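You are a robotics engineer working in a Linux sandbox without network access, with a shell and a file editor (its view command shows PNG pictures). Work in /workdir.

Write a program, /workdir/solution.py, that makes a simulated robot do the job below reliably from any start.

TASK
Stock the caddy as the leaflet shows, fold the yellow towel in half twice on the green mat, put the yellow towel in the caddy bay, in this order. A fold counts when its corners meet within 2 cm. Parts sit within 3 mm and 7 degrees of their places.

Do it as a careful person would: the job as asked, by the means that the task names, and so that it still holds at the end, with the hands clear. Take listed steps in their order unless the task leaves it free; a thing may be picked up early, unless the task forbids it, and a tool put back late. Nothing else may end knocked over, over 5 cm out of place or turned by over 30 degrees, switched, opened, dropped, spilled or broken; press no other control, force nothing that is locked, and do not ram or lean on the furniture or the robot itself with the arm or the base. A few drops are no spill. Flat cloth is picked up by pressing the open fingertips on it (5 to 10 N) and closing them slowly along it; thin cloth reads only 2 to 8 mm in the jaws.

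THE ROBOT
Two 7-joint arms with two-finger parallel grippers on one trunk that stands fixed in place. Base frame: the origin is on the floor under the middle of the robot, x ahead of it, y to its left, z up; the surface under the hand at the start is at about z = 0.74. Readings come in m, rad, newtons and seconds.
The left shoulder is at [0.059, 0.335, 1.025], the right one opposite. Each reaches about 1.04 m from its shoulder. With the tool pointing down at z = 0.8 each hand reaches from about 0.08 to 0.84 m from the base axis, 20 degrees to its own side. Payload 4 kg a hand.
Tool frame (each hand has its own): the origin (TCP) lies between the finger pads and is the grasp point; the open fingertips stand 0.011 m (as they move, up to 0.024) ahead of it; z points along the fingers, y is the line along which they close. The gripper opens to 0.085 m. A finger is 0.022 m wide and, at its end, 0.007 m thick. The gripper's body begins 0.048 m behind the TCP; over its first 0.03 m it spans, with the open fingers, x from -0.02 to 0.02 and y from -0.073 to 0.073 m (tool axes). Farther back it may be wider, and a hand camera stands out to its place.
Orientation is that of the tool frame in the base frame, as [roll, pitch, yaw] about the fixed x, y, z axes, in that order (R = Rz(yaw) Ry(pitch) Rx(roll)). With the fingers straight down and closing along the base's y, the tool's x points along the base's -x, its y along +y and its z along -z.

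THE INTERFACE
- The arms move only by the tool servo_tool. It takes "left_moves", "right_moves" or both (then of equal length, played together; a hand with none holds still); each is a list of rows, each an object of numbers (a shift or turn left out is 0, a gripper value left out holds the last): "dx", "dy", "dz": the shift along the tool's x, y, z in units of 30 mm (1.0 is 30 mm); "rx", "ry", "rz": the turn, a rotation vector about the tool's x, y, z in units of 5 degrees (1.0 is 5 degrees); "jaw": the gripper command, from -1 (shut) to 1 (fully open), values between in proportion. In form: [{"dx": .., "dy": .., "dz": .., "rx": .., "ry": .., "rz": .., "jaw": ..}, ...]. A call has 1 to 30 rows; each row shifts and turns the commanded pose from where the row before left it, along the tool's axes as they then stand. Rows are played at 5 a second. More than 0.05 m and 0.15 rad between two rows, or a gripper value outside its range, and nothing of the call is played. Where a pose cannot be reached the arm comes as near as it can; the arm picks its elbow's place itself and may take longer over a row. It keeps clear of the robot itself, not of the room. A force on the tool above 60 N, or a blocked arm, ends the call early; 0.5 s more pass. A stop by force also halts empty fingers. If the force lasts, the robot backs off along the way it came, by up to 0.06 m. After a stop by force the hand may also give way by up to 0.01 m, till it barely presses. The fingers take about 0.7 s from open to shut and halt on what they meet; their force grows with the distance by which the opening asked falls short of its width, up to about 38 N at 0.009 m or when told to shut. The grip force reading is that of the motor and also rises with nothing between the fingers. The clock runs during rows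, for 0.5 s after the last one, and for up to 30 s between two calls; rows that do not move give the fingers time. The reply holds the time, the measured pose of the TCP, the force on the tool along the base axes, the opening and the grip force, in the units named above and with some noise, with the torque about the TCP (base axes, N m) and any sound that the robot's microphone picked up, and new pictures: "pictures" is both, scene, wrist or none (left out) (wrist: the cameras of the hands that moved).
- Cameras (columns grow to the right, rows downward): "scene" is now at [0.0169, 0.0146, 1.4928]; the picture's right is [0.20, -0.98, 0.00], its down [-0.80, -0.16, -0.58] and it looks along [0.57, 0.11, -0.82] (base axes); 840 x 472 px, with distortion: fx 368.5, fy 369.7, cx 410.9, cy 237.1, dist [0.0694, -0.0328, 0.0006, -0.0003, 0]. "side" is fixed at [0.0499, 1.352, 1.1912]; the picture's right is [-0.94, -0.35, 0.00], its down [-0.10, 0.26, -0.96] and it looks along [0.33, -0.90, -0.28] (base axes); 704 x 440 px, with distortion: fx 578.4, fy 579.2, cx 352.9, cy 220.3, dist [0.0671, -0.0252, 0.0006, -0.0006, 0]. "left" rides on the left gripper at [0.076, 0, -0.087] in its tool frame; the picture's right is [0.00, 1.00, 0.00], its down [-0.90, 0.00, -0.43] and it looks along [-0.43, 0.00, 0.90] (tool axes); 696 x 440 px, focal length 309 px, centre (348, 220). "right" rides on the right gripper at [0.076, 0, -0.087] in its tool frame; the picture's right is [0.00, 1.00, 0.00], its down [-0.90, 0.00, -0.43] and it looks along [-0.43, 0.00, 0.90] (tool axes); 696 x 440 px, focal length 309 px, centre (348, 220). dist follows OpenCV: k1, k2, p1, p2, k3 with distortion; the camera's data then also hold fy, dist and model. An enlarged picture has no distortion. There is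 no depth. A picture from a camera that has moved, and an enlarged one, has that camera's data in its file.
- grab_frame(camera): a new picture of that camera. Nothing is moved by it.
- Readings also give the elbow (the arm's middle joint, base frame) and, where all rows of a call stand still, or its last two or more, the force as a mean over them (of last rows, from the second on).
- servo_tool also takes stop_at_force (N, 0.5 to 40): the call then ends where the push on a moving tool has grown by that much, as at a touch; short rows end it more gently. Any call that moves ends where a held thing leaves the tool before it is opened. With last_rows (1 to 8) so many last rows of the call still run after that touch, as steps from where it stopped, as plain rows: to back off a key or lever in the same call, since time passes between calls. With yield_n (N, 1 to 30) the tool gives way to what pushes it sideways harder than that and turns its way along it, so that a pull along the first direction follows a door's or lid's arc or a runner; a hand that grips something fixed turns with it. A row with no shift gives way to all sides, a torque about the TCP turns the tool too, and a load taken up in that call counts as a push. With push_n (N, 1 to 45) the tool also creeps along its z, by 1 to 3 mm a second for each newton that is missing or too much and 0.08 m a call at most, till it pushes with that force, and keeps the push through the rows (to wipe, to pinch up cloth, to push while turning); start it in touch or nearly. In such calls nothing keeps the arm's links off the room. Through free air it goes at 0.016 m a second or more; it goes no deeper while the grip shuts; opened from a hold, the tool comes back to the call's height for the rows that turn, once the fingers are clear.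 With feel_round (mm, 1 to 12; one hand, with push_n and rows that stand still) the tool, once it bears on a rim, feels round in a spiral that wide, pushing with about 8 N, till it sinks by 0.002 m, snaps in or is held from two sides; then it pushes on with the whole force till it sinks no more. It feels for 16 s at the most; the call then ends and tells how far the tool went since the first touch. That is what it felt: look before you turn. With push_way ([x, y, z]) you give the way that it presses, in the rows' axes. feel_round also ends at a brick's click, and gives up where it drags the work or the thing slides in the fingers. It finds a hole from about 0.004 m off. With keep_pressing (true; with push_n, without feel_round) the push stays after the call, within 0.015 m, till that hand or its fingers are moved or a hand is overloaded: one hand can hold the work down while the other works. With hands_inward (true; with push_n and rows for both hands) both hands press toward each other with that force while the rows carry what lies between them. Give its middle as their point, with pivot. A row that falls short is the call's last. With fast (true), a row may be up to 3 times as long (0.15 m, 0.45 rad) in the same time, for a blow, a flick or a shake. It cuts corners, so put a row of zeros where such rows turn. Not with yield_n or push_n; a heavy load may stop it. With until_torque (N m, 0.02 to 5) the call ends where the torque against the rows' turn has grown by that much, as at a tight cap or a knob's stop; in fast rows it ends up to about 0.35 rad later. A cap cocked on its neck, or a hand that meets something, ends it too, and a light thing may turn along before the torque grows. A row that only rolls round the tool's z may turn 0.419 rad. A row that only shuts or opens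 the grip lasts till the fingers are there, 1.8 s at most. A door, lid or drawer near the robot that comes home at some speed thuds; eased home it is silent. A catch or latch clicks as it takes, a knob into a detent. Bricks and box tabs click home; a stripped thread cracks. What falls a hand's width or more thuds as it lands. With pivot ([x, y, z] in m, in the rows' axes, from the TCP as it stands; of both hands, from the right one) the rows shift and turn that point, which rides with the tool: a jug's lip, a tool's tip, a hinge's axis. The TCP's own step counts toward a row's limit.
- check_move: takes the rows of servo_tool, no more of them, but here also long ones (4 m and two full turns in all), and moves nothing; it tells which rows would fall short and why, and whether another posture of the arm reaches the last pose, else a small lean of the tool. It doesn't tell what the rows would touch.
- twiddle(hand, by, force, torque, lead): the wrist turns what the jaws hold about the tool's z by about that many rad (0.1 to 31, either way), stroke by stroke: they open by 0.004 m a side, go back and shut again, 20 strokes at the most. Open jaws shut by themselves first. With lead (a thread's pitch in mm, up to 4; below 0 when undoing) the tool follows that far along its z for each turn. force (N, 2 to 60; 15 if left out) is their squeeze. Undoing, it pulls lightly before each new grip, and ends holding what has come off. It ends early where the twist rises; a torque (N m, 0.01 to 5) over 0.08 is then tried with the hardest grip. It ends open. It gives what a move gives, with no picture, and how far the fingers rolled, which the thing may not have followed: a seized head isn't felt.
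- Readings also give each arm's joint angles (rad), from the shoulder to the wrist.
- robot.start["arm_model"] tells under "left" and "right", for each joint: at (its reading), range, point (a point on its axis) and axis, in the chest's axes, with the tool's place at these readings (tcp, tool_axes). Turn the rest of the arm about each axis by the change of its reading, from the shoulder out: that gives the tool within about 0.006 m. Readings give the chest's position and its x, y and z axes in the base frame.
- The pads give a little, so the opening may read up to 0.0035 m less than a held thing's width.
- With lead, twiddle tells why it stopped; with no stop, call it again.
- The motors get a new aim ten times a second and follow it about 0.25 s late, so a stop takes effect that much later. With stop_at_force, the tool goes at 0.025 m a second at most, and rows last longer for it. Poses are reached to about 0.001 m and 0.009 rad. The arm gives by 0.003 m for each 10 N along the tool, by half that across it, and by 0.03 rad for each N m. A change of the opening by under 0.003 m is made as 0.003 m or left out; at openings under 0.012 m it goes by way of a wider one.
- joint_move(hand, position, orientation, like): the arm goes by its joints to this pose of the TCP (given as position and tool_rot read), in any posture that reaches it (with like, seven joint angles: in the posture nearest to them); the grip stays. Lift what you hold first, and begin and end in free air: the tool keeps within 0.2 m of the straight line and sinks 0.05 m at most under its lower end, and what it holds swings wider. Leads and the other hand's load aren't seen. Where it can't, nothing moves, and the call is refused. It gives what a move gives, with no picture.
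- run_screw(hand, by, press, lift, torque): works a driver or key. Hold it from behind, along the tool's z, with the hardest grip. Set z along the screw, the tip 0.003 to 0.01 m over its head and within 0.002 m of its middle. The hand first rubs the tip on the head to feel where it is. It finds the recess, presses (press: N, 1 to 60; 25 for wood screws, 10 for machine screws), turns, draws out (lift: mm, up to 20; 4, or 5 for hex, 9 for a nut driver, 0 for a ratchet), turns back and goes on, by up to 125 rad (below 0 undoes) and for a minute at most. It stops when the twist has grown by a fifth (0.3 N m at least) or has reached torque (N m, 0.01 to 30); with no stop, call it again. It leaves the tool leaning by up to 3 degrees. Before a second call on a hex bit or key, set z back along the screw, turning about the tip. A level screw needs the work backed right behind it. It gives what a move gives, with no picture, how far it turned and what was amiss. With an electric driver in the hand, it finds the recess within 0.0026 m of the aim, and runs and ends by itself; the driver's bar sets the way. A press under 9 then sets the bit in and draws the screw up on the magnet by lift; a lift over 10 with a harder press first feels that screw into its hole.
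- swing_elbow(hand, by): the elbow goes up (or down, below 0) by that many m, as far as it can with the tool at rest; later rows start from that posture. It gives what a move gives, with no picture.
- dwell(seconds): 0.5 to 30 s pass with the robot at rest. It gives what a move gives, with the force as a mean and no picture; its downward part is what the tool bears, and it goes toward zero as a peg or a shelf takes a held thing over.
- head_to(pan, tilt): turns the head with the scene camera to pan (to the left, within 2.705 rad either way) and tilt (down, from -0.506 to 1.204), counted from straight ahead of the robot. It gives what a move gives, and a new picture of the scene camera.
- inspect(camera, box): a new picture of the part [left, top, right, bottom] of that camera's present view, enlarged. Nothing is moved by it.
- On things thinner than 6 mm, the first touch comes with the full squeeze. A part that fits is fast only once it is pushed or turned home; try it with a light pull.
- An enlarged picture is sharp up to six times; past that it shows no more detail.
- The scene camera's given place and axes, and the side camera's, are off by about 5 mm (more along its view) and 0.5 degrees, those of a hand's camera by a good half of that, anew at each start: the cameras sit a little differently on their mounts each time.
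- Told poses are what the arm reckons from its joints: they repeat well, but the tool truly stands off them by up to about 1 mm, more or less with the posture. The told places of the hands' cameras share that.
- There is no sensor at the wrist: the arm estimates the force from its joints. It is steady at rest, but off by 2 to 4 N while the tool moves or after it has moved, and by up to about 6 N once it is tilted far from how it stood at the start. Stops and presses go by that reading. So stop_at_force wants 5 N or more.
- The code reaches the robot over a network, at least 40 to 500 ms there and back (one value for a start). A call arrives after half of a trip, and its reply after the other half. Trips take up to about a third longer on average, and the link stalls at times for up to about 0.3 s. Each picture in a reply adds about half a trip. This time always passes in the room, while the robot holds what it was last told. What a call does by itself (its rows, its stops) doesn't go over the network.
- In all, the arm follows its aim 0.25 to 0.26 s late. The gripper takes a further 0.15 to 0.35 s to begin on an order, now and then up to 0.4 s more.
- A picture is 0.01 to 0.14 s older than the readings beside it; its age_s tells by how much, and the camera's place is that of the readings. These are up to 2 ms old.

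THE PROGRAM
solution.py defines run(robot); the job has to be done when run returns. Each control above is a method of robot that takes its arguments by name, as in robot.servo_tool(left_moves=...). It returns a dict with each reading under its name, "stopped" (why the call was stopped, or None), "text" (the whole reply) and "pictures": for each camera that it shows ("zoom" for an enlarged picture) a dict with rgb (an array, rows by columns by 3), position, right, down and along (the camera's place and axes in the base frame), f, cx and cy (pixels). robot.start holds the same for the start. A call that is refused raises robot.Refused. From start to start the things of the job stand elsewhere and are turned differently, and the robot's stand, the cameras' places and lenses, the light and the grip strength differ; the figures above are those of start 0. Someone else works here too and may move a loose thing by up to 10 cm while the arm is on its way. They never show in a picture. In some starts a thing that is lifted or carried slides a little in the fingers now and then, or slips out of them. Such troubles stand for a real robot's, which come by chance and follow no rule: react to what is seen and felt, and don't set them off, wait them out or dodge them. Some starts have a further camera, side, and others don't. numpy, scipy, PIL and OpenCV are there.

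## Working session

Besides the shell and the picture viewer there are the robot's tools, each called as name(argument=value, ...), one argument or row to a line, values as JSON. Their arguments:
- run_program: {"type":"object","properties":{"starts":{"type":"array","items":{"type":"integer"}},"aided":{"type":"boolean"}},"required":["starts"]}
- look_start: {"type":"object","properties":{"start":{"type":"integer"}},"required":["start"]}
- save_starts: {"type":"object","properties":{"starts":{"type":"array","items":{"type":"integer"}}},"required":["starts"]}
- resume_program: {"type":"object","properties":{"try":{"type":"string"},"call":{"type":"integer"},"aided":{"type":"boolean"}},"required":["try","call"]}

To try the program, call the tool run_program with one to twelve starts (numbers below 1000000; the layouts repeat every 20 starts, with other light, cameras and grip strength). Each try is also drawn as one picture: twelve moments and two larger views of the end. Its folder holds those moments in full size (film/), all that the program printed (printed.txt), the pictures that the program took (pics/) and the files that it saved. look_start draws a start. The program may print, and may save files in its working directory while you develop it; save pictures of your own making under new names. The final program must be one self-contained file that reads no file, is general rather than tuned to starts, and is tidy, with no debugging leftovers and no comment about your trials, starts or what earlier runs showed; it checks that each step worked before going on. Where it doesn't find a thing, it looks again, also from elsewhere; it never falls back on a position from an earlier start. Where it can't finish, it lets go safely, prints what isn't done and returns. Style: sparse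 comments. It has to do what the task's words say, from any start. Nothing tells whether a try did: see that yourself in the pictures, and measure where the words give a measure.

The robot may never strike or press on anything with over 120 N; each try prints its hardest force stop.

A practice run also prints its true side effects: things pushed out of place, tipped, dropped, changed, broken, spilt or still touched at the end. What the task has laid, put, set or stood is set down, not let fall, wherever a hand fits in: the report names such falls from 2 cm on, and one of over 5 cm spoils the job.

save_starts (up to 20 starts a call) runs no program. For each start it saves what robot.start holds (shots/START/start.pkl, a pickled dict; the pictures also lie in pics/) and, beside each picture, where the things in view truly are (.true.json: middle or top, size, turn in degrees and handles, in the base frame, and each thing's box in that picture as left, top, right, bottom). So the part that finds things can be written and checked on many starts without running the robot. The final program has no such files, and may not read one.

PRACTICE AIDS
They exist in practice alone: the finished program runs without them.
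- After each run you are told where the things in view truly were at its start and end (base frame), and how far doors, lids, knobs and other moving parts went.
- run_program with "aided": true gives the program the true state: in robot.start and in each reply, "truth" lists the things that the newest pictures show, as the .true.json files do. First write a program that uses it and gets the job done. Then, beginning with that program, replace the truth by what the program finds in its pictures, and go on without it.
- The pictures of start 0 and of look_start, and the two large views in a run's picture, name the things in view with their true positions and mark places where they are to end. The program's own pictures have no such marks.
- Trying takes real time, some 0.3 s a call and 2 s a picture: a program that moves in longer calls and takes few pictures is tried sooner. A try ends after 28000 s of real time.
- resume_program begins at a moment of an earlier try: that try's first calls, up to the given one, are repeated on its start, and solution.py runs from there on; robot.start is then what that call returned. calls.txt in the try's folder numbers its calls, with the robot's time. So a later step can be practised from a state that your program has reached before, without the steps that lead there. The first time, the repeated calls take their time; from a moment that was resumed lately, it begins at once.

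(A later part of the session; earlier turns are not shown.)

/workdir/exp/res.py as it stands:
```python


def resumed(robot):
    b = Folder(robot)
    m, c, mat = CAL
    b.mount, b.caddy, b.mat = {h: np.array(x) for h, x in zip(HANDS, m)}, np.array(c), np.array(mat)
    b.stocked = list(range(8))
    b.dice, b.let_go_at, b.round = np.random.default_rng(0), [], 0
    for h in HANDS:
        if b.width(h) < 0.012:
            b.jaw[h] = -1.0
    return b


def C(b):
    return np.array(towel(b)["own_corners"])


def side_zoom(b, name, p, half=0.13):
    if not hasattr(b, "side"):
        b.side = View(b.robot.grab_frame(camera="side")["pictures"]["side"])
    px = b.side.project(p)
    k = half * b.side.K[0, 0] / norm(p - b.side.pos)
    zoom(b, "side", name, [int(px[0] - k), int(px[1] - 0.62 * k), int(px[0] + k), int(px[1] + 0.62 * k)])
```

```bash
cd /workdir && ls && wc -l src/*.py exp/dbg.py exp/res.py exp/r*.py exp/w3.py && cat mk2.sh mk3.sh var.sh && cat src/base.py
```

```text
__pycache__
crop.py
exp
grid.py
mk.sh
mk2.sh
mk3.sh
mont.py
pics
runs
sheet.py
shots
solution.py
src
start0
tmp
var.sh
  263 src/base.py
   98 src/caddy.py
  127 src/cloth.py
  123 src/parts.py
   54 src/see.py
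  222 src/shop.py
  474 src/towel.py
  142 exp/dbg.py
   24 exp/res.py
   12 exp/r1.py
   21 exp/r2.py
   28 exp/r3.py
   24 exp/res.py
   57 exp/w3.py
 1669 total
cd /workdir; ./mk.sh src/base.py src/see.py src/caddy.py src/parts.py src/cloth.py src/shop.py src/towel.py exp/dbg.py "$@"
#!/bin/sh
# mk3.sh RUN exp.py
L=$(grep "^cal" runs/$1/log.txt | head -1 | sed -e 's/^cal //' -e 's/\] \[/], [/g')
{ echo; echo; echo "CAL = ($L)"; cat exp/res.py "$2"; } > tmp/_x.py && ./mk2.sh tmp/_x.py
#!/bin/sh
# var.sh RUN exp.py "dict"
{ echo; echo; echo "V = dict($3)"; cat "$2"; } > tmp/_v.py && ./mk3.sh $1 tmp/_v.py
import copy
import functools
import itertools

import cv2
import numpy as np
from scipy import ndimage
from scipy.optimize import least_squares
from scipy.spatial.transform import Rotation as Rot

HANDS = ("left", "right")
DOWN = np.diag([-1.0, 1.0, -1.0])
MAX_OPEN = 0.085
UP = np.array([0.0, 0.0, 1.0])
SHOULDER = {"left": np.array([0.059, 0.335, 1.025]), "right": np.array([0.059, -0.335, 1.025])}
ROLL_SIGN = {"left": -1, "right": 1}
UPPER_ARM, FOREARM, WRIST_TO_TCP = 0.421, 0.314, 0.31


def unit(v):
    v = np.asarray(v, float)
    return v / (np.linalg.norm(v) + 1e-12)


def norm(v):
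    return float(np.linalg.norm(v))


def wrap(a):
    return (a + np.pi) % (2 * np.pi) - np.pi


def heading(a):
    return np.array([np.cos(a), np.sin(a)])


def bearing(v):
    return float(np.arctan2(v[1], v[0]))


def at(xy, z):
    return np.array([xy[0], xy[1], z], float)


def turn(axis, angle):
    return Rot.from_rotvec(unit(axis) * angle).as_matrix()


def down(yaw, lean=(0.0, 0.0)):
    """Fingers down, leaning toward the level vector lean by its length; at yaw 0 the camera is on the robot's side."""
    return Rot.from_rotvec([lean[1], -lean[0], 0.0]).as_matrix() @ turn(UP, yaw) @ DOWN


def yaw_lean(R):
    lean = unit(R[:2, 2]) * np.arccos(np.clip(-R[2, 2], -1, 1))
    upright = Rot.from_rotvec([lean[1], -lean[0], 0.0]).as_matrix().T @ R
    return float(np.arctan2(-upright[0, 1], upright[1, 1])), lean


def outward(hand, p):
    return bearing(np.asarray(p)[:2] - SHOULDER[hand][:2])


def elbow_and_wrist(hand, p, R):
    wrist = p - WRIST_TO_TCP * R[:, 2]
    v = wrist - SHOULDER[hand]
    d = norm(v)
    slope = np.arcsin(v[2] / d) + np.arccos(np.clip((d * d + UPPER_ARM ** 2 - FOREARM ** 2) / (2 * d * UPPER_ARM), -1, 1))
    return SHOULDER[hand] + UPPER_ARM * at(unit(v[:2]) * np.cos(slope), np.sin(slope)), wrist


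def in_reach(hand, p, R, margin=0.03):
    elbow, wrist = elbow_and_wrist(hand, p, R)
    return 0.27 < norm(wrist - SHOULDER[hand]) < UPPER_ARM + FOREARM - margin and unit(wrist - elbow) @ R[:, 2] > np.cos(1.9)


def arm_balls(hand, p, R):
    elbow, wrist = elbow_and_wrist(hand, p, R)
    return np.c_[np.r_[np.linspace(SHOULDER[hand], elbow, 6), np.linspace(elbow, wrist, 5)], np.linspace(0.1, 0.06, 11)]


def reaching(hand, p, yaw, lean=(0.0, 0.0)):
    """This orientation, leaning outward or inward by as much as it takes to reach p."""
    for extra in sorted(np.arange(-1.2, 1.2, 0.04), key=abs):
        R = down(yaw, np.asarray(lean) + extra * heading(outward(hand, p)))
        if in_reach(hand, np.asarray(p, float), R):
            return R
    return down(yaw, lean)


def tip(w):
    """How far the fingertips stand ahead of the TCP at this opening."""
    return 0.011 + 0.055 * (np.sqrt(1 - ((w / 2 - 0.005) / 0.057) ** 2) - 0.753)


def hand_balls(p, R, w):
    """Fingers, gripper, cameras and wrist as rows of centre and radius; the fingers come first."""
    balls = [(0, s * (w / 2 + 0.004), z, 0.012) for z in (0.005, -0.012) for s in (-1, 1)]
    for s in (-1, 1):
        balls += [(0, s * (w / 2 + 0.008), -0.03, 0.017), (0, s * (w / 4 + 0.034), -0.06, 0.02), (0.055, s * 0.028, -0.152, 0.025)]
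    balls += [(0, 0, -0.09, 0.04), (0, 0, -0.13, 0.042), (0, 0, -0.18, 0.042), (0, 0, -0.24, 0.055), (0, 0, -0.31, 0.07)]
    balls = np.array(balls + [(0.076, 0, -0.1, 0.02)])
    return np.c_[p + balls[:, :3] @ R.T, balls[:, 3]]


def gap_to_posts(balls, posts):
    """The least distance to upright cylinders given as rows of x, y, radius, top."""
    if not len(posts):
        return 1.0
    posts = np.asarray(posts, float)
    aside = np.linalg.norm(balls[:, None, :2] - posts[:, :2], axis=-1) - posts[:, 2]
    above = balls[:, None, 2] - posts[:, 3]
    return float((np.hypot(np.maximum(aside, 0), np.maximum(above, 0)) - balls[:, None, 3]).min())


def gap_between(a, b):
    return float((np.linalg.norm(a[:, None, :3] - b[:, :3], axis=-1) - a[:, None, 3] - b[:, 3]).min())


def roll(hand, p, yaw):
    """The last joint's turn from its natural place; its stops lie near half a turn either way."""
    return wrap(yaw - outward(hand, p) - np.pi)


def unwound(hand, p, R):
    """A pose as position, yaw and lean, with the yaw counted so that the last joint never has to pass its stop."""
    yaw, lean = yaw_lean(R)
    return np.r_[p, outward(hand, p) + (yaw - outward(hand, p)) % (2 * np.pi), lean]


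def eye_pose(hand, target, yaw, distance, ahead=0.03):
    """A pose within reach from which the hand's camera has the target in view."""
    for lean in sorted(np.arange(-0.8, 1.2, 0.04), key=abs):
        R = down(yaw, lean * heading(outward(hand, target)))
        p = target - R @ [ahead, 0, distance]
        if in_reach(hand, p, R):
            break
    return p, R


class View:
    """A picture with its camera."""

    def __init__(self, pic):
        self.rgb = np.ascontiguousarray(pic["rgb"])
        self.pos = np.array(pic["position"], float)
        u, _, vt = np.linalg.svd(np.array([pic["right"], pic["down"], pic["along"]], float).T)
        self.R = u @ vt
        self.K = np.array([[pic["f"], 0, pic["cx"]], [0, pic.get("fy", pic["f"]), pic["cy"]], [0, 0, 1]], float)
        self.dist = np.array(pic.get("dist", np.zeros(5)), float)

    def corrected(self, error):
        view = copy.copy(self)
        view.pos, view.R = self.pos + self.R @ error[:3], self.R @ Rot.from_rotvec(error[3:]).as_matrix()
        return view

    def project(self, points):
        c = (np.asarray(points, float) - self.pos) @ self.R
        z = np.maximum(c[..., 2], 1e-3)
        x, y = c[..., 0] / z, c[..., 1] / z
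        if self.dist.any():
            k1, k2, p1, p2, k3 = self.dist
            r2 = x * x + y * y
            q = np.minimum(r2, 2.5)
            s = 1 + q * (k1 + q * (k2 + q * k3))
            x, y = x * s + 2 * p1 * x * y + p2 * (r2 + 2 * x * x), y * s + p1 * (r2 + 2 * y * y) + 2 * p2 * x * y
        return np.stack([self.K[0, 0] * x + self.K[0, 2], self.K[1, 1] * y + self.K[1, 2]], -1)

    def rays(self, pixels):
        px = np.asarray(pixels, float)
        n = cv2.undistortPoints(px.reshape(-1, 1, 2), self.K, self.dist).reshape(-1, 2)
        d = np.c_[n, np.ones(len(n))] @ self.R.T
        return (d / np.linalg.norm(d, axis=1, keepdims=True)).reshape(px.shape[:-1] + (3,))

    def on_level(self, pixels, z):
        d = self.rays(pixels)
        return self.pos + d * ((z - self.pos[2]) / d[..., 2:3])

    def sample(self, points, image=None):
        px = self.project(points).astype(np.float32)
        return cv2.remap(self.rgb if image is None else image, px[..., 0], px[..., 1], cv2.INTER_LINEAR)


class Body:
    """The robot with its last readings."""

    def __init__(self, robot):
        self.robot = robot
        self.state = {}
        self.note(robot.start)
        self.jaw = {h: 2 * min(self.width(h), MAX_OPEN) / MAX_OPEN - 1 for h in HANDS}

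    def note(self, reply):
        self.state.update(reply)
        return reply

    def pos(self, hand):
        return np.array(self.state[hand + "_position"], float)

    def rot(self, hand):
        return Rot.from_euler("xyz", self.state[hand + "_tool_rot"]).as_matrix()

    def width(self, hand):
        return self.state[hand + "_gripper_width"]

    def force(self, hand):
        return np.array(self.state[hand + "_force"], float)

    def joints(self, hand):
        return np.array(self.state[hand + "_joint angles"], float)

    def leaning(self, hand, p):
        """The pose at p with the hand turned as it is, as far as that is in reach."""
        return p, reaching(hand, p, *yaw_lean(self.rot(hand)))

    def rows(self, paths, speed=0.2, spin=0.7):
        """Rows through each hand's waypoints (position, orientation, opening); None keeps a value."""
        now = {}
        for h in paths:
            yaw, lean = yaw_lean(self.rot(h))
            by_joint = np.pi + ROLL_SIGN[h] * self.joints(h)[6] + outward(h, self.pos(h))
            now[h] = np.r_[self.pos(h), by_joint + wrap(yaw - by_joint), lean, self.jaw[h]]
        out = {h: [] for h in paths}
        for points in zip(*paths.values()):
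            goal, n = {}, 1.0
            for h, point in zip(paths, points):
                p, R, w = (tuple(point) + (None, None))[:3]
                g = goal[h] = now[h].copy()
                if p is not None:
                    g[:3] = p
                if R is not None:
                    g[:6] = unwound(h, g[:3], R)
                if w is not None:
                    g[6] = np.clip(2 * w / MAX_OPEN - 1, -1, 1)
                d = g - now[h]
                n = max(n, 5 * norm(d[:3]) / speed, 5 * (abs(d[3]) + norm(d[4:6])) / spin)
            for h in paths:
                line = np.linspace(now[h], goal[h], int(np.ceil(n - 1e-6)) + 1)
                for a, b in zip(line, line[1:]):
                    Ra, Rb = down(a[3], a[4:6]), down(b[3], b[4:6])
                    step = np.r_[Ra.T @ (b - a)[:3] / 0.03, Rot.from_matrix(Ra.T @ Rb).as_rotvec(degrees=True) / 5, b[6]]
                    out[h].append(dict(zip(("dx", "dy", "dz", "rx", "ry", "rz", "jaw"), map(float, step))))
            now = goal
        return out

    def play(self, rows, pictures=None, **options):
        n = len(next(iter(rows.values())))
        for i in range(0, n, 30):
            call = {h + "_moves": r[i:i + 30] for h, r in rows.items()}
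            if pictures and i + 30 >= n:
                call["pictures"] = pictures
            reply = self.note(self.robot.servo_tool(**call, **options))
            for h, r in rows.items():
                self.jaw[h] = r[i:i + 30][-1]["jaw"]
            if reply["stopped"]:
                break
        return reply

    def go(self, paths, speed=0.2, spin=0.7, **options):
        return self.play(self.rows(paths, speed, spin), **options)

    def move(self, hand, p=None, R=None, w=None, **options):
        return self.go({hand: [(p, R, w)]}, **options)
```

```bash
cd /workdir && cat src/towel.py
```

```text
X, Y = np.eye(2)
SHUT_TIP = 0.024
SKEW = 0.25
ROLL = 0.011
LEANS = sorted((l for l in np.mgrid[-1.12:1.13:0.07, -1.12:1.13:0.07].reshape(2, -1).T if norm(l) < 1.13), key=norm)
SIDE_LEANS = np.array([0, 0.05, -0.05, 0.1, -0.1, 0.15, -0.15, 0.2, -0.2, 0.3, -0.3, 0.45, -0.45, 0.6, -0.6, 0.8, -0.8])


class Lost(Exception):
    """The towel left a hand, or the hands could not follow."""


class Grip:
    """A pinch with one fingertip set down at xy and the other w farther along closing.

    Level fingertips on the cloth take the top layer alone. Tilted, the first one ploughs in from outside an edge and takes every layer.
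    """

    def __init__(self, xy, closing, w, tilt=0.0):
        self.xy, self.closing, self.w, self.tilt = xy, closing, w, tilt

    def pose(self):
        R = down(self.yaw, self.tilt * self.closing + self.side * heading(self.yaw))
        across = R[:, 1] * np.sign(R[:2, 1] @ self.closing)
        return at(self.xy, MAT + 0.0065 * self.tilt + 0.011 * abs(np.sin(self.side))) + self.w / 2 * across - tip(self.w) * R[:, 2], R

    def heeled(self, w, height):
        """The pose at opening w with the second fingertip at this height and the first one a little lower."""
        R = down(self.yaw, 0.004 / (self.w + 0.007) * self.closing + self.side * heading(self.yaw))
        across = R[:, 1] * np.sign(R[:2, 1] @ self.closing)
        return at(self.xy + self.w * self.closing, MAT + height + 0.011 * abs(np.sin(self.side))) - w / 2 * across - tip(w) * R[:, 2], R

    def ways(self, hand, posts, swing=0.0, cost=0.0, side_cost=1.0):
        """Copies for each yaw and side lean in which the hand can pinch so and then turn by swing."""
        found = []
        for yaw in bearing(self.closing) + np.array([1, -1]) * np.pi / 2:
            r = roll(hand, self.xy, yaw)
            if abs(r) > 2.7 or abs(r + swing) > 2.7 - 0.3 * min(abs(swing), 1):
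                continue
            for side in SIDE_LEANS:
                way = copy.copy(self)
                way.yaw, way.side, way.cost = yaw, side, cost + side_cost * abs(side) + 0.02 * abs(r) + max(0, abs(r) - 2.4)
                p, R = way.pose()
                if in_reach(hand, p, R, 0.02) and in_reach(hand, p + 0.07 * UP, R, 0.02) and gap_to_posts(hand_balls(p, R, self.w), posts) > 0.005:
                    way.balls = np.r_[hand_balls(p, R, self.w), arm_balls(hand, p, R)]
                    found.append(way)
        return found


def best_pair(lefts, rights):
    """The cheapest grips that keep the two arms apart, and their cost."""
    for f, g in sorted(itertools.product(lefts, rights), key=lambda t: t[0].cost + t[1].cost)[:2000]:
        if gap_between(f.balls, g.balls) > 0.025:
            return {"left": f, "right": g}, f.cost + g.cost
    return None, np.inf


def foot(cloth, grip, tip_xy):
    """Where the first fingertip goes for a grip at this tip of the outline."""
    if grip.tilt:
        return cloth.edge_before(tip_xy + 0.014 * grip.inward, grip.closing) - 0.005 * grip.closing
    return cloth.foothold(tip_xy, grip.closing, grip.w) - grip.w / 2 * grip.closing


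def tip_grips(cloth, i, closing, slack, on_top, hand, posts, swing=0.0):
    """Ways to pinch point i of the outline, closing up to slack off this direction."""
    found = []
    for off in np.radians(np.arange(-90, 91, 15)):
        grip = Grip(None, heading(bearing(closing) + off), 0.042, 0.0 if on_top else 0.06)
        if abs(off) < slack and grip.closing @ cloth.inward(i) > 0.3:
            grip.tip, grip.inward = cloth.rim[i], cloth.inward(i)
            grip.xy = foot(cloth, grip, grip.tip)
            found += grip.ways(hand, posts, swing, 0.5 * abs(off), 0.4 if on_top else 1.0)
    return found


def posture(hand, xy, height, yaw, posts, lean=(0.0, 0.0)):
    """The pose with the shut fingertips here, leaning by as little as reach and the things on the table ask."""
    for extra in LEANS + LEANS[:1]:
        R = down(yaw, extra + lean)
        p = at(xy, MAT + height + 0.011 * np.sin(norm(extra))) - SHUT_TIP * R[:, 2]
        if in_reach(hand, p, R) and gap_to_posts(hand_balls(p, R, 0.02)[4:], posts) > 0.012:
            break
    return p, R


class Bar:
    """Both hands with the towel between them, as the ends of a level bar that points from the right hand to the left."""

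    def __init__(self, job):
        self.job, self.posts = job, job.posts()
        self.measure()
        self.yaws = {h: yaw_lean(job.rot(h))[0] - self.angle for h in HANDS}

    def measure(self):
        left, right = (self.job.fingertips(h)[:2] for h in HANDS)
        self.middle, self.length, self.angle = (left + right) / 2, norm(left - right), bearing(left - right)

    def poses(self, xy, height, angle, length):
        for apart in np.arange(0, 0.6, 0.05):
            poses = {h: posture(h, xy + s * length / 2 * heading(angle), height, self.yaws[h] + angle, self.posts, -s * apart * heading(angle))
                     for h, s in zip(HANDS, (1, -1))}
            if gap_between(*(hand_balls(*poses[h], 0.02) for h in HANDS)) > 0.02:
                break
        return poses

    def go(self, *stops, angle=None, length=None, speed=0.12, strict=True, **options):
        """Through these stops, each a middle and a height over the mat; the angle and the length change on the way to the first."""
        self.measure()
        angle, length = self.angle + (0 if angle is None else wrap(angle - self.angle)), length or self.length
        now = np.r_[self.middle, self.job.fingertips("left")[2] - MAT, self.angle, self.length]
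        steps = []
        for xy, height in stops:
            goal = np.r_[xy, height, angle, length]
            n = int(max(norm((goal - now)[:3]) / 0.1, abs((goal - now)[3]) / 0.3)) + 1
            steps += [self.poses(q[:2], *q[2:]) for q in np.linspace(now, goal, n + 1)[1:]]
            now = goal
        self.job.go({h: [s[h] for s in steps] for h in HANDS}, speed, **options)
        self.measure()
        short = not options and max(norm(self.job.pos(h) - steps[-1][h][0]) for h in HANDS) > 0.01
        if strict and (short or not all(map(self.job.holds_cloth, HANDS))):
            log("LOST", short, [self.job.width(h) for h in HANDS])
            raise Lost

    def lay(self, end, way, drop, drag, low):
        """Draws the cloth, which hangs by drop, down along way until the fingertips are at end; its tail is dragged by about drag."""
        start = end - (drop + drag) * way
        self.go((start, drop + 0.008), (start + (0.04 + drag) * way, drop - 0.02 - 0.7 * drag), (end - 0.03 * way, low + 0.022), (end, low), speed=0.08)


class Spreader(Bench):
    """Gets the towel to lie flat on the mat."""

    def fingertips(self, hand):
        return self.pos(hand) + SHUT_TIP * self.rot(hand)[:, 2]

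    def holds_cloth(self, hand):
        return self.jaw[hand] < -0.99 and self.width(hand) > 0.0003

    def survey_towel(self):
        way = heading(outward("left", self.mat))
        aside = np.array([min(self.mat[0], 0.45), self.mat[1] - 0.45, 1.05])
        self.go({"left": [(at(self.mat - 0.12 * way, 1.12), down(bearing(-way), 0.42 * way), MAX_OPEN)],
                 "right": [(aside, down(outward("right", aside) + np.pi), 0.04)]}, speed=0.24)
        self.view = self.look("left")
        return Cloth(self.view, self.mat, Plan(self.mat, 0.36, 0.0015, MAT + 0.003))

    def close_look(self, hand, xy, half):
        return Cloth(self.look(hand), self.mat, Plan(xy, half, 0.001, MAT + 0.002))

    def hover(self, grips):
        poses = {h: grip.pose() for h, grip in grips.items()}
        high = {h: at(p[:2] + 0.03 * (len(grips) - 1) * np.sign(SHOULDER[h][1]) * Y, 0.95) for h, (p, R) in poses.items()}
        self.go({h: [(high[h], reaching(h, high[h], *yaw_lean(R)), grips[h].w), (p + 0.07 * UP, R)] for h, (p, R) in poses.items()}, speed=0.22)
        if max(norm(self.pos(h) - p - 0.07 * UP) for h, (p, R) in poses.items()) > 0.006:
            log("NOT THERE")
            raise Lost

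    def gather(self, grips):
        """Presses the fingertips on the cloth and draws it up into a ridge between them."""
        poses = {h: grip.pose() for h, grip in grips.items()}
        if self.go({h: [(p + 0.03 * UP, R), (p + 0.007 * UP,)] for h, (p, R) in poses.items()}, speed=0.1)["stopped"]:
            raise Lost
        rows = {}
        for h, grip in grips.items():
            widths = np.linspace(grip.w, 0.014, 6)
            slide = bool(grip.tilt) * np.sign(poses[h][1][:2, 1] @ grip.closing) * (widths[0] - widths[1]) / 2 / 0.03
            rows[h] = [{"jaw": self.jaw[h]}] * 4 + [{"dy": slide, "jaw": 2 * w / MAX_OPEN - 1} for w in widths[1:]]
        self.play(rows, push_n=5)
        log("   down", [round(1000 * (self.fingertips(h)[2] - MAT), 1) for h in grips], [round(self.force(h)[2], 1) for h in grips], [grips[h].side for h in grips])

    def nip(self, grips):
        self.go({h: [(self.pos(h) + z / 1000 * UP, None, 0.0) for z in (1, 1.5, 2, 2.5, 3, 3.5, 4, 6, 12, 20, 28)] for h in grips})
        self.check_hold(grips)

    def check_hold(self, grips):
        log("   pinched", [self.width(h) for h in grips])
        if not all(map(self.holds_cloth, grips)):
            self.go({h: [(self.pos(h) - 0.02 * UP,)] for h in grips}, speed=0.1)
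            self.let_go({h: -grip.closing for h, grip in grips.items()}, 0.02, 0.03)
            raise Lost

    def pinch(self, grips):
        self.gather(grips)
        self.nip(grips)

    def pinch_tips(self, grips):
        self.hover(grips)
        for h, grip in grips.items():
            close = self.close_look(h, grip.tip, 0.1)
            found = [xy for xy in (close.farthest(-grip.inward, grip.tip, reach) for reach in (0.02, 0.05)) if xy is not None]
            if not found:
                log("NO TIP")
                raise Lost
            grip.xy = foot(close, grip, found[0])
        self.pinch(grips)

    def rise(self, hands):
        self.go({h: [self.leaning(h, at(self.pos(h)[:2] + k * np.sign(SHOULDER[h][1]) * Y, max(self.pos(h)[2], z))) for k, z in ((0, 0.88), (0.03, 0.96))] for h in hands})

    def let_go(self, ways, w, sweep, rise=True):
        """Opens toward each hand's way and strokes on along it, so that the pinched ridge lies down flat."""
        start = {h: self.pos(h) for h in ways}
        self.go({h: [(start[h] + at(way * w * k / 4, 0), None, w * k / 2) for k in (1, 2)] + [(None,)] * 2 for h, way in ways.items()})
        self.go({h: [self.leaning(h, start[h] + at(way * (w / 2 + k * sweep), z)) for k, z in ((1, 0), (1.3, 0.05))] for h, way in ways.items()}, speed=0.06)
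        self.let_go_at = [p[:2] for p in start.values()]
        if rise:
            self.rise(ways)

    def shake_out(self, cloth, on_top):
        """Hangs the towel from one outlying point and draws it down across the mat, which leaves a corner at its tail."""
        tips = sorted(cloth.tips(), key=lambda t: -0.05 * t[1] - norm(cloth.rim[t[0]] - cloth.centre) - self.dice.normal(0, 0.01))
        posts = self.posts()
        for i, _ in tips:
            grips = tip_grips(cloth, i, cloth.inward(i), 1.2, on_top, "left", posts)
            if grips:
                break
        else:
            raise Unfinished("the towel is out of reach")
        grip = min(grips, key=lambda g: g.cost)
        drawing("it%02d" % self.round, self.view, cloth, [grip.tip])
        self.pinch_tips({"left": grip})
        way, start = unit((0.6, 0.8)), self.mat - 0.15
        stops = ((start, 0.46), (start, 0.42), (start + 0.36 * way, 0.07), (start + 0.42 * way, 0.01))
        path = [posture("left", xy, height, bearing(way) + np.pi / 2, posts) for xy, height in stops]
        self.go({"left": [posture("left", self.fingertips("left"), height, grip.yaw, posts) for height in (0.15, 0.36)] + path[:1]})
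        self.go({"left": path[1:]}, speed=0.12)
        self.let_go({"left": way}, 0.03, 0.02)

    def choose_pair(self, cloth):
        """Grips at two points that likely lie on one edge of the towel, and whether these are its corners."""
        posts, like = self.posts(), dict(cloth.tips())
        pairs = [(i, j) for i in like for j in like if i != j]
        for i in [i for i in like if like[i] > 0.2]:
            after, before = cloth.legs(i)
            pairs += [(i, after), (before, i)]
        options = []
        for i, j in pairs:
            d, stray, q = norm(cloth.rim[i] - cloth.rim[j]), cloth.stray(i, j), [like.get(k, 0.0) for k in (i, j)]
            stale = sum(norm(cloth.rim[k] - xy) < 0.07 for k in (i, j) for xy in self.let_go_at)
            if d > 0.11 and (j - i) % len(cloth.rim) < len(cloth.rim) / 2:
                score = 0.12 * sum(np.sqrt(q)) + 0.5 * min(d, 0.62 - d) - (2 - 1.5 * np.sqrt(min(q))) * stray - 0.06 * stale
                options.append((score + self.dice.normal(0, 0.002 * self.round), i, j, cloth.area > 0.7 * AREA and 0.275 < d < 0.335 and stray < 0.015))
        best = (0.1, None, False)
        for score, i, j, clean in sorted(options)[::-1]:
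            if score < best[0]:
                break
            for ends in ((i, j), (j, i)):
                swing = wrap(np.pi / 2 - bearing(cloth.rim[ends[0]] - cloth.rim[ends[1]]))
                if abs(swing) < 2.0:
                    layered = [cloth.area < 0.6 * AREA and like.get(k, 0) > 0.2 and min(norm(cloth.rim[e] - cloth.rim[k]) for e in cloth.legs(k)) > 0.12 for k in ends]
                    grips, cost = best_pair(*(tip_grips(cloth, k, left_of(cloth.rim[j] - cloth.rim[i]), 1.6, top, h, posts, swing) for h, k, top in zip(HANDS, ends, layered)))
                    if score - 0.04 * cost - 0.005 * abs(swing) > best[0]:
                        best = score - 0.04 * cost - 0.005 * abs(swing), grips, clean
        log("   best %.3f" % best[0], best[2])
        return best[1:]

    def lay_out(self, bar, length=None):
        """Lays whatever hangs from the hands down away from the robot, so that its free edge ends up within easy reach."""
        start = np.array([max(self.mat[0] - 0.23, 0.28), self.mat[1] - 0.015])
        bar.go((bar.middle, 0.36), length=length, strict=False)
        bar.go((start, 0.36), angle=np.pi / 2, strict=False)
        bar.go((start, 0.32), (start + 0.26 * X, 0.07), (start + 0.32 * X, 0.02), (start + 0.335 * X, 0.006), strict=False)
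        self.let_go({h: X for h in HANDS}, 0.016, 0.05)

    def spread(self, grips, taut):
        self.pinch_tips(grips)
        bar = Bar(self)
        bar.go((bar.middle, 0.16), (bar.middle, 0.36), length=bar.length - 0.004, speed=0.15)
        if not taut:
            bar.go((np.array([max(self.mat[0] - 0.19, 0.3), self.mat[1]]), 0.37), angle=np.pi / 2, speed=0.15)
            bar.go((bar.middle, 0.37), length=0.44, stop_at_force=5)
            log("   taut", mm(bar.length))
        self.lay_out(bar, bar.length - 0.006 * (not taut))

    def smooth(self, corner, centre):
        """Strokes a curled corner flat."""
        way, posts = unit(corner - centre), self.posts()
        yaw = min(bearing(way) + np.array([1, -1]) * np.pi / 2, key=lambda y: abs(roll("left", corner, y)))
        path = [(*posture("left", corner + d * way, height, yaw, posts), 0.0) for d, height in ((-0.08, 0.18), (-0.08, 0.03), (-0.07, 0.0045), (0.005, 0.0045), (0.015, 0.04))]
        self.go({"left": path[:2]})
        self.go({"left": path[2:]}, speed=0.07)
        self.rise(["left"])

    def recover(self):
        """Puts down whatever the hands still hold and lifts them clear."""
        if any(map(self.holds_cloth, HANDS)):
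            held = [h for h in HANDS if self.jaw[h] < -0.99]
            if len(held) == 2:
                return self.lay_out(Bar(self))
        self.rise([h for h in HANDS if self.pos(h)[2] < 0.95] or HANDS)


class Folder(Spreader):
    """Folds the flat towel by lifting it along the fold line and laying the hanging halves down on each other."""

    def line_grips(self, quad, swing_to, insets):
        """Top grips at both ends of a line that halves the quad, closing across that line."""
        posts, best = self.posts(), (None, np.inf)
        for k in range(4):
            a, b, c, d = np.roll(quad, k, 0)
            ends = (a + b) / 2, (c + d) / 2
            swing = wrap(swing_to - bearing(ends[0] - ends[1]))
            if abs(swing) < 2.0 and norm(ends[0] - ends[1]) < 1.3 * norm(a - b):
                closing = -left_of(unit(ends[0] - ends[1]))
                ways = [Grip(xy + inset * unit(quad.mean(0) - xy) - 0.022 * closing, closing, 0.044).ways(h, posts, swing, -0.5 * closing[0], 10.0 if h == "left" and inset < 0.0205 else 1.0)
                        for h, xy, inset in zip(HANDS, ends, insets)]
                best = min(best, best_pair(*ways), key=lambda t: t[1])
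        return best[0]

    def centre_grip(self, hand, grip, inset, length=0.0):
        """Moves a hovering grip to the middle of its edge; what the edge lacks of length is rucked up at its far end."""
        inward = left_of(grip.closing) * (-1 if hand == "left" else 1)
        xy = grip.xy + grip.w / 2 * grip.closing
        cloth = self.close_look(hand, xy, 0.2)
        if not cloth.found:
            raise Lost
        edge = xy - inward * cloth.reach(xy, -inward, np.outer(np.linspace(-0.025, 0.025, 6), grip.closing))
        ahead, behind = (cloth.reach(edge, s * grip.closing, np.outer(np.linspace(0.012, 0.05, 8), inward)) for s in (1, -1))
        middle = edge + inset * inward + (ahead - behind + max(length - ahead - behind, 0) * grip.closing[0]) / 2 * grip.closing
        log("   centre", hand, "moved", mm([(middle - xy) @ grip.closing, (middle - xy) @ inward]), "edge", mm(ahead + behind))
        if abs((middle - xy) @ grip.closing) > 0.025 or norm(middle - xy) > 0.045:
            raise Lost
        grip.xy = middle - grip.w / 2 * grip.closing

    def drag(self, shifts):
        """Sets the hovering fingertips down on the top layer and draws it along."""
        rows = {}
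        for h, shift in shifts.items():
            still = {"jaw": self.jaw[h]}
            rows[h] = [still] * 4 + [dict(still, **dict(zip(("dx", "dy", "dz"), self.rot(h).T @ at(shift, 0) / 4 / 0.03)))] * 4
        self.play(rows, push_n=4)
        log("   dragged", [(round(1000 * (self.fingertips(h)[2] - MAT), 1), round(self.force(h)[2], 1)) for h in shifts])
        self.go({h: [(self.pos(h) + 0.03 * UP,)] for h in shifts}, speed=0.1)

    def first_fold(self, grips):
        self.hover(grips)
        length = max(SIDES, key=lambda side: abs(side - norm(grips["left"].xy - grips["right"].xy) - 0.042))
        for h in HANDS:
            self.centre_grip(h, grips[h], 0.021, length)
        aims(self, grips)
        self.pinch(grips)
        bar, way, drop = Bar(self), -left_of(heading(SKEW)), length / 2 - 0.017
        end = np.array([np.clip(0.56, self.mat[0] - 0.02, self.mat[0] + 0.04), self.mat[1] - 0.12])
        bar.go((bar.middle, drop + 0.03), speed=0.1)
        bar.go((end - (drop + 0.04) * way, drop + 0.03), angle=SKEW, speed=0.1)
        hanging(self)
        bar.lay(end, way, drop, 0.04, 0.008)
        spots = {h: (self.pos(h) - at(0.025 * way, 0), self.rot(h)) for h in HANDS}
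        self.let_go({h: way for h in HANDS}, 0.016, 0.025, False)
        gaps(self, "fold1", way, heading(SKEW), True)
        self.go({h: [(p + 0.04 * UP, R), (p,)] for h, (p, R) in spots.items()}, speed=0.1)
        self.drag({h: ROLL * way for h in HANDS})
        self.rise(HANDS)
        gaps(self, "rolled", way, heading(SKEW), True)

    def second_fold(self, grips, length):
        self.hover(grips)
        self.centre_grip("left", grips["left"], -0.005)
        zoom(self, "left", "zb%02d" % self.round)
        self.centre_grip("right", grips["right"], 0.011)
        aims(self, grips)
        self.gather(grips)
        p, inward = self.pos("left"), at(-0.025 * left_of(grips["left"].closing), 0)
        self.go({"left": [(p + 0.005 * UP,), (p + 0.03 * UP, None, 0.034), (p + inward + 0.03 * UP,)]}, speed=0.08)
        zoom(self, "left", "zg%02d" % self.round)
        self.move("left", p + inward + 0.004 * UP, speed=0.06)
        self.nip(grips)
        bar, drop = Bar(self), length / 2 - 0.017
        end = np.array([max(self.mat[0] - 0.16, 0.4), self.mat[1] - 0.06])
        bar.go((bar.middle, drop + 0.03), speed=0.1)
        bar.go((end + (drop + 0.04) * X, drop + 0.03), angle=np.pi / 2, speed=0.1)
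        hanging(self)
        bar.lay(end, -X, drop, 0.04, 0.011)
        self.let_go({h: -X for h in HANDS}, 0.02, 0.0)
        gaps(self, "fold2", -X, Y, True)

    def clamp(self, grips):
        """The inner fingertip holds the layers down while the outer one ploughs in under their edge."""
        self.go({h: [g.heeled(g.w, z) for z in (0.035, 0.01)] for h, g in grips.items()}, speed=0.1)
        paths = {}
        for h, g in grips.items():
            widths = np.linspace(g.w, 0.014, 6)
            paths[h] = [(*g.heeled(g.w, 0.01), g.w)] * 4 + [(*g.heeled(v, 0.01), w) for v, w in zip(widths, [*widths[1:], 0.014])]
        self.go(paths, push_n=5)
        log("   down", [round(1000 * (self.fingertips(h)[2] - MAT), 1) for h in grips], [round(self.force(h)[2], 1) for h in grips], [grips[h].side for h in grips])
        steps = np.array([(0, 0.5), (2, 1), (4, 1.5), (4, 1.5), (4, 2), (4, 2), (4, 6), (4, 12), (4, 20)]) / 1000
        self.go({h: [(self.pos(h) + at(d * g.closing, z), None, 0.0) for d, z in steps] for h, g in grips.items()})
        self.check_hold(grips)

    def take_square(self, cloth):
        """Grips the folded towel near both ends of its closed edge, which faces the robot; gives the length that will hang down."""
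        quad, lanes = cloth.quad(), np.linspace(-0.01, 0.01, 3)
        k = np.argmin((quad + np.roll(quad, -1, 0))[:, 0])
        along = unit(quad[k] - quad[(k + 1) % 4])
        inward = -left_of(along)
        near, far = (cloth.reach(cloth.centre, s * inward, np.outer(lanes, along)) for s in (-1, 1))
        front = cloth.centre - (near - 0.025) * inward

        def toe(cloth, hand):
            side, inset = (along, 0.019) if hand == "left" else (-along, 0.015)
            xy = front + side * (cloth.reach(front, side, np.outer(lanes, inward)) - inset)
            return xy - inward * (cloth.reach(xy, -inward, np.outer(0.7 * lanes, along)) + 0.007)

        grips, _ = best_pair(*(Grip(toe(cloth, h), inward, w, 0.15).ways(h, self.posts()) for h, w in zip(HANDS, (0.033, 0.029))))
        if not grips:
            raise Lost
        self.hover(grips)
        for h, grip in grips.items():
            close = Cloth(self.look(h), self.mat, Plan(cloth.centre, 0.14, 0.001, MAT + 0.005))
            if not close.found or norm(toe(close, h) - grip.xy) > 0.02:
                raise Lost
            log("   toe moved", mm([(toe(close, h) - grip.xy) @ inward, (toe(close, h) - grip.xy) @ along]))
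            grip.xy = toe(close, h)
        self.clamp(grips)
        return near + far - 0.023

    def carry(self, cloth):
        drop = self.take_square(cloth)
        bar, way, high = Bar(self), -heading(self.caddy[2]), drop + 0.07
        end = placed(self.caddy, BAY + (-0.064, 0.0))
        drag = np.clip(0.146 - drop, 0.006, 0.02)
        bar.go((bar.middle + 0.03 * X, 0.08), (bar.middle + 0.09 * X, drop + 0.02), (bar.middle + 0.09 * X, high), speed=0.1)
        middle = end - 0.07 * way
        bar.go((np.array([middle[0], bar.middle[1]]), high), (middle, high), (end - (drop + drag) * way, high), angle=self.caddy[2] + np.pi / 2, speed=0.1)
        hanging(self)
        bar.lay(end, way, drop + 0.002, drag, 0.014)
        self.let_go({h: way for h in HANDS}, 0.02, 0.0)
        gaps(self, "bay", -X, Y, True)

    def fold(self):
        self.dice, self.let_go_at = np.random.default_rng(0), []
        folds = smoothed = 0
        for self.round in range(ROUNDS):
            cloth = self.survey_towel()
            if not cloth.found:
                raise Unfinished("the towel was not found")
            quad, (short, stray), share = cloth.quad(), cloth.flaws(), cloth.area / AREA
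            log("===", self.round, self.state["clock"], "folds", folds, "area %.2f" % share, "box", mm(cloth.box()), "short", mm(np.minimum(short, 1)), "stray", mm(stray), towel(self)["lies_open"], mm(towel(self)["own_corners"]))
            drawing("it%02d" % self.round, self.view, cloth)
            done, folds = folds, 0
            try:
                if done == 2 and share < 0.34:
                    corner_zoom(self, cloth)
                    return self.carry(cloth)
                if done == 1 and 0.45 < share < 0.6 and stray < 0.015:
                    grips = self.line_grips(quad, np.pi / 2, (0.02, 0.011))
                    if grips:
                        self.second_fold(grips, cloth.box()[1])
                        folds = 2
                        continue
                if share > 0.95 and short.max() < 0.009 and stray < 0.012:
                    grips = self.line_grips(quad, SKEW, (0.021, 0.021))
                    if grips:
                        self.first_fold(grips)
                        folds = 1
                        continue
                if share > 0.88 and 0.009 <= short.max() < 0.05 and not smoothed:
                    for corner in quad[short >= 0.009]:
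                        self.smooth(corner, cloth.centre)
                    smoothed = 1
                    continue
                smoothed = 0
                grips, taut = self.choose_pair(cloth) if self.let_go_at else (None, False)
                if grips:
                    drawing("it%02d" % self.round, self.view, cloth, [g.tip for g in grips.values()])
                    self.spread(grips, taut)
                else:
                    self.shake_out(cloth, done > 0 or self.round and self.dice.random() < 0.4)
            except Lost:
                self.recover()
        raise Unfinished("the towel is not folded")
```

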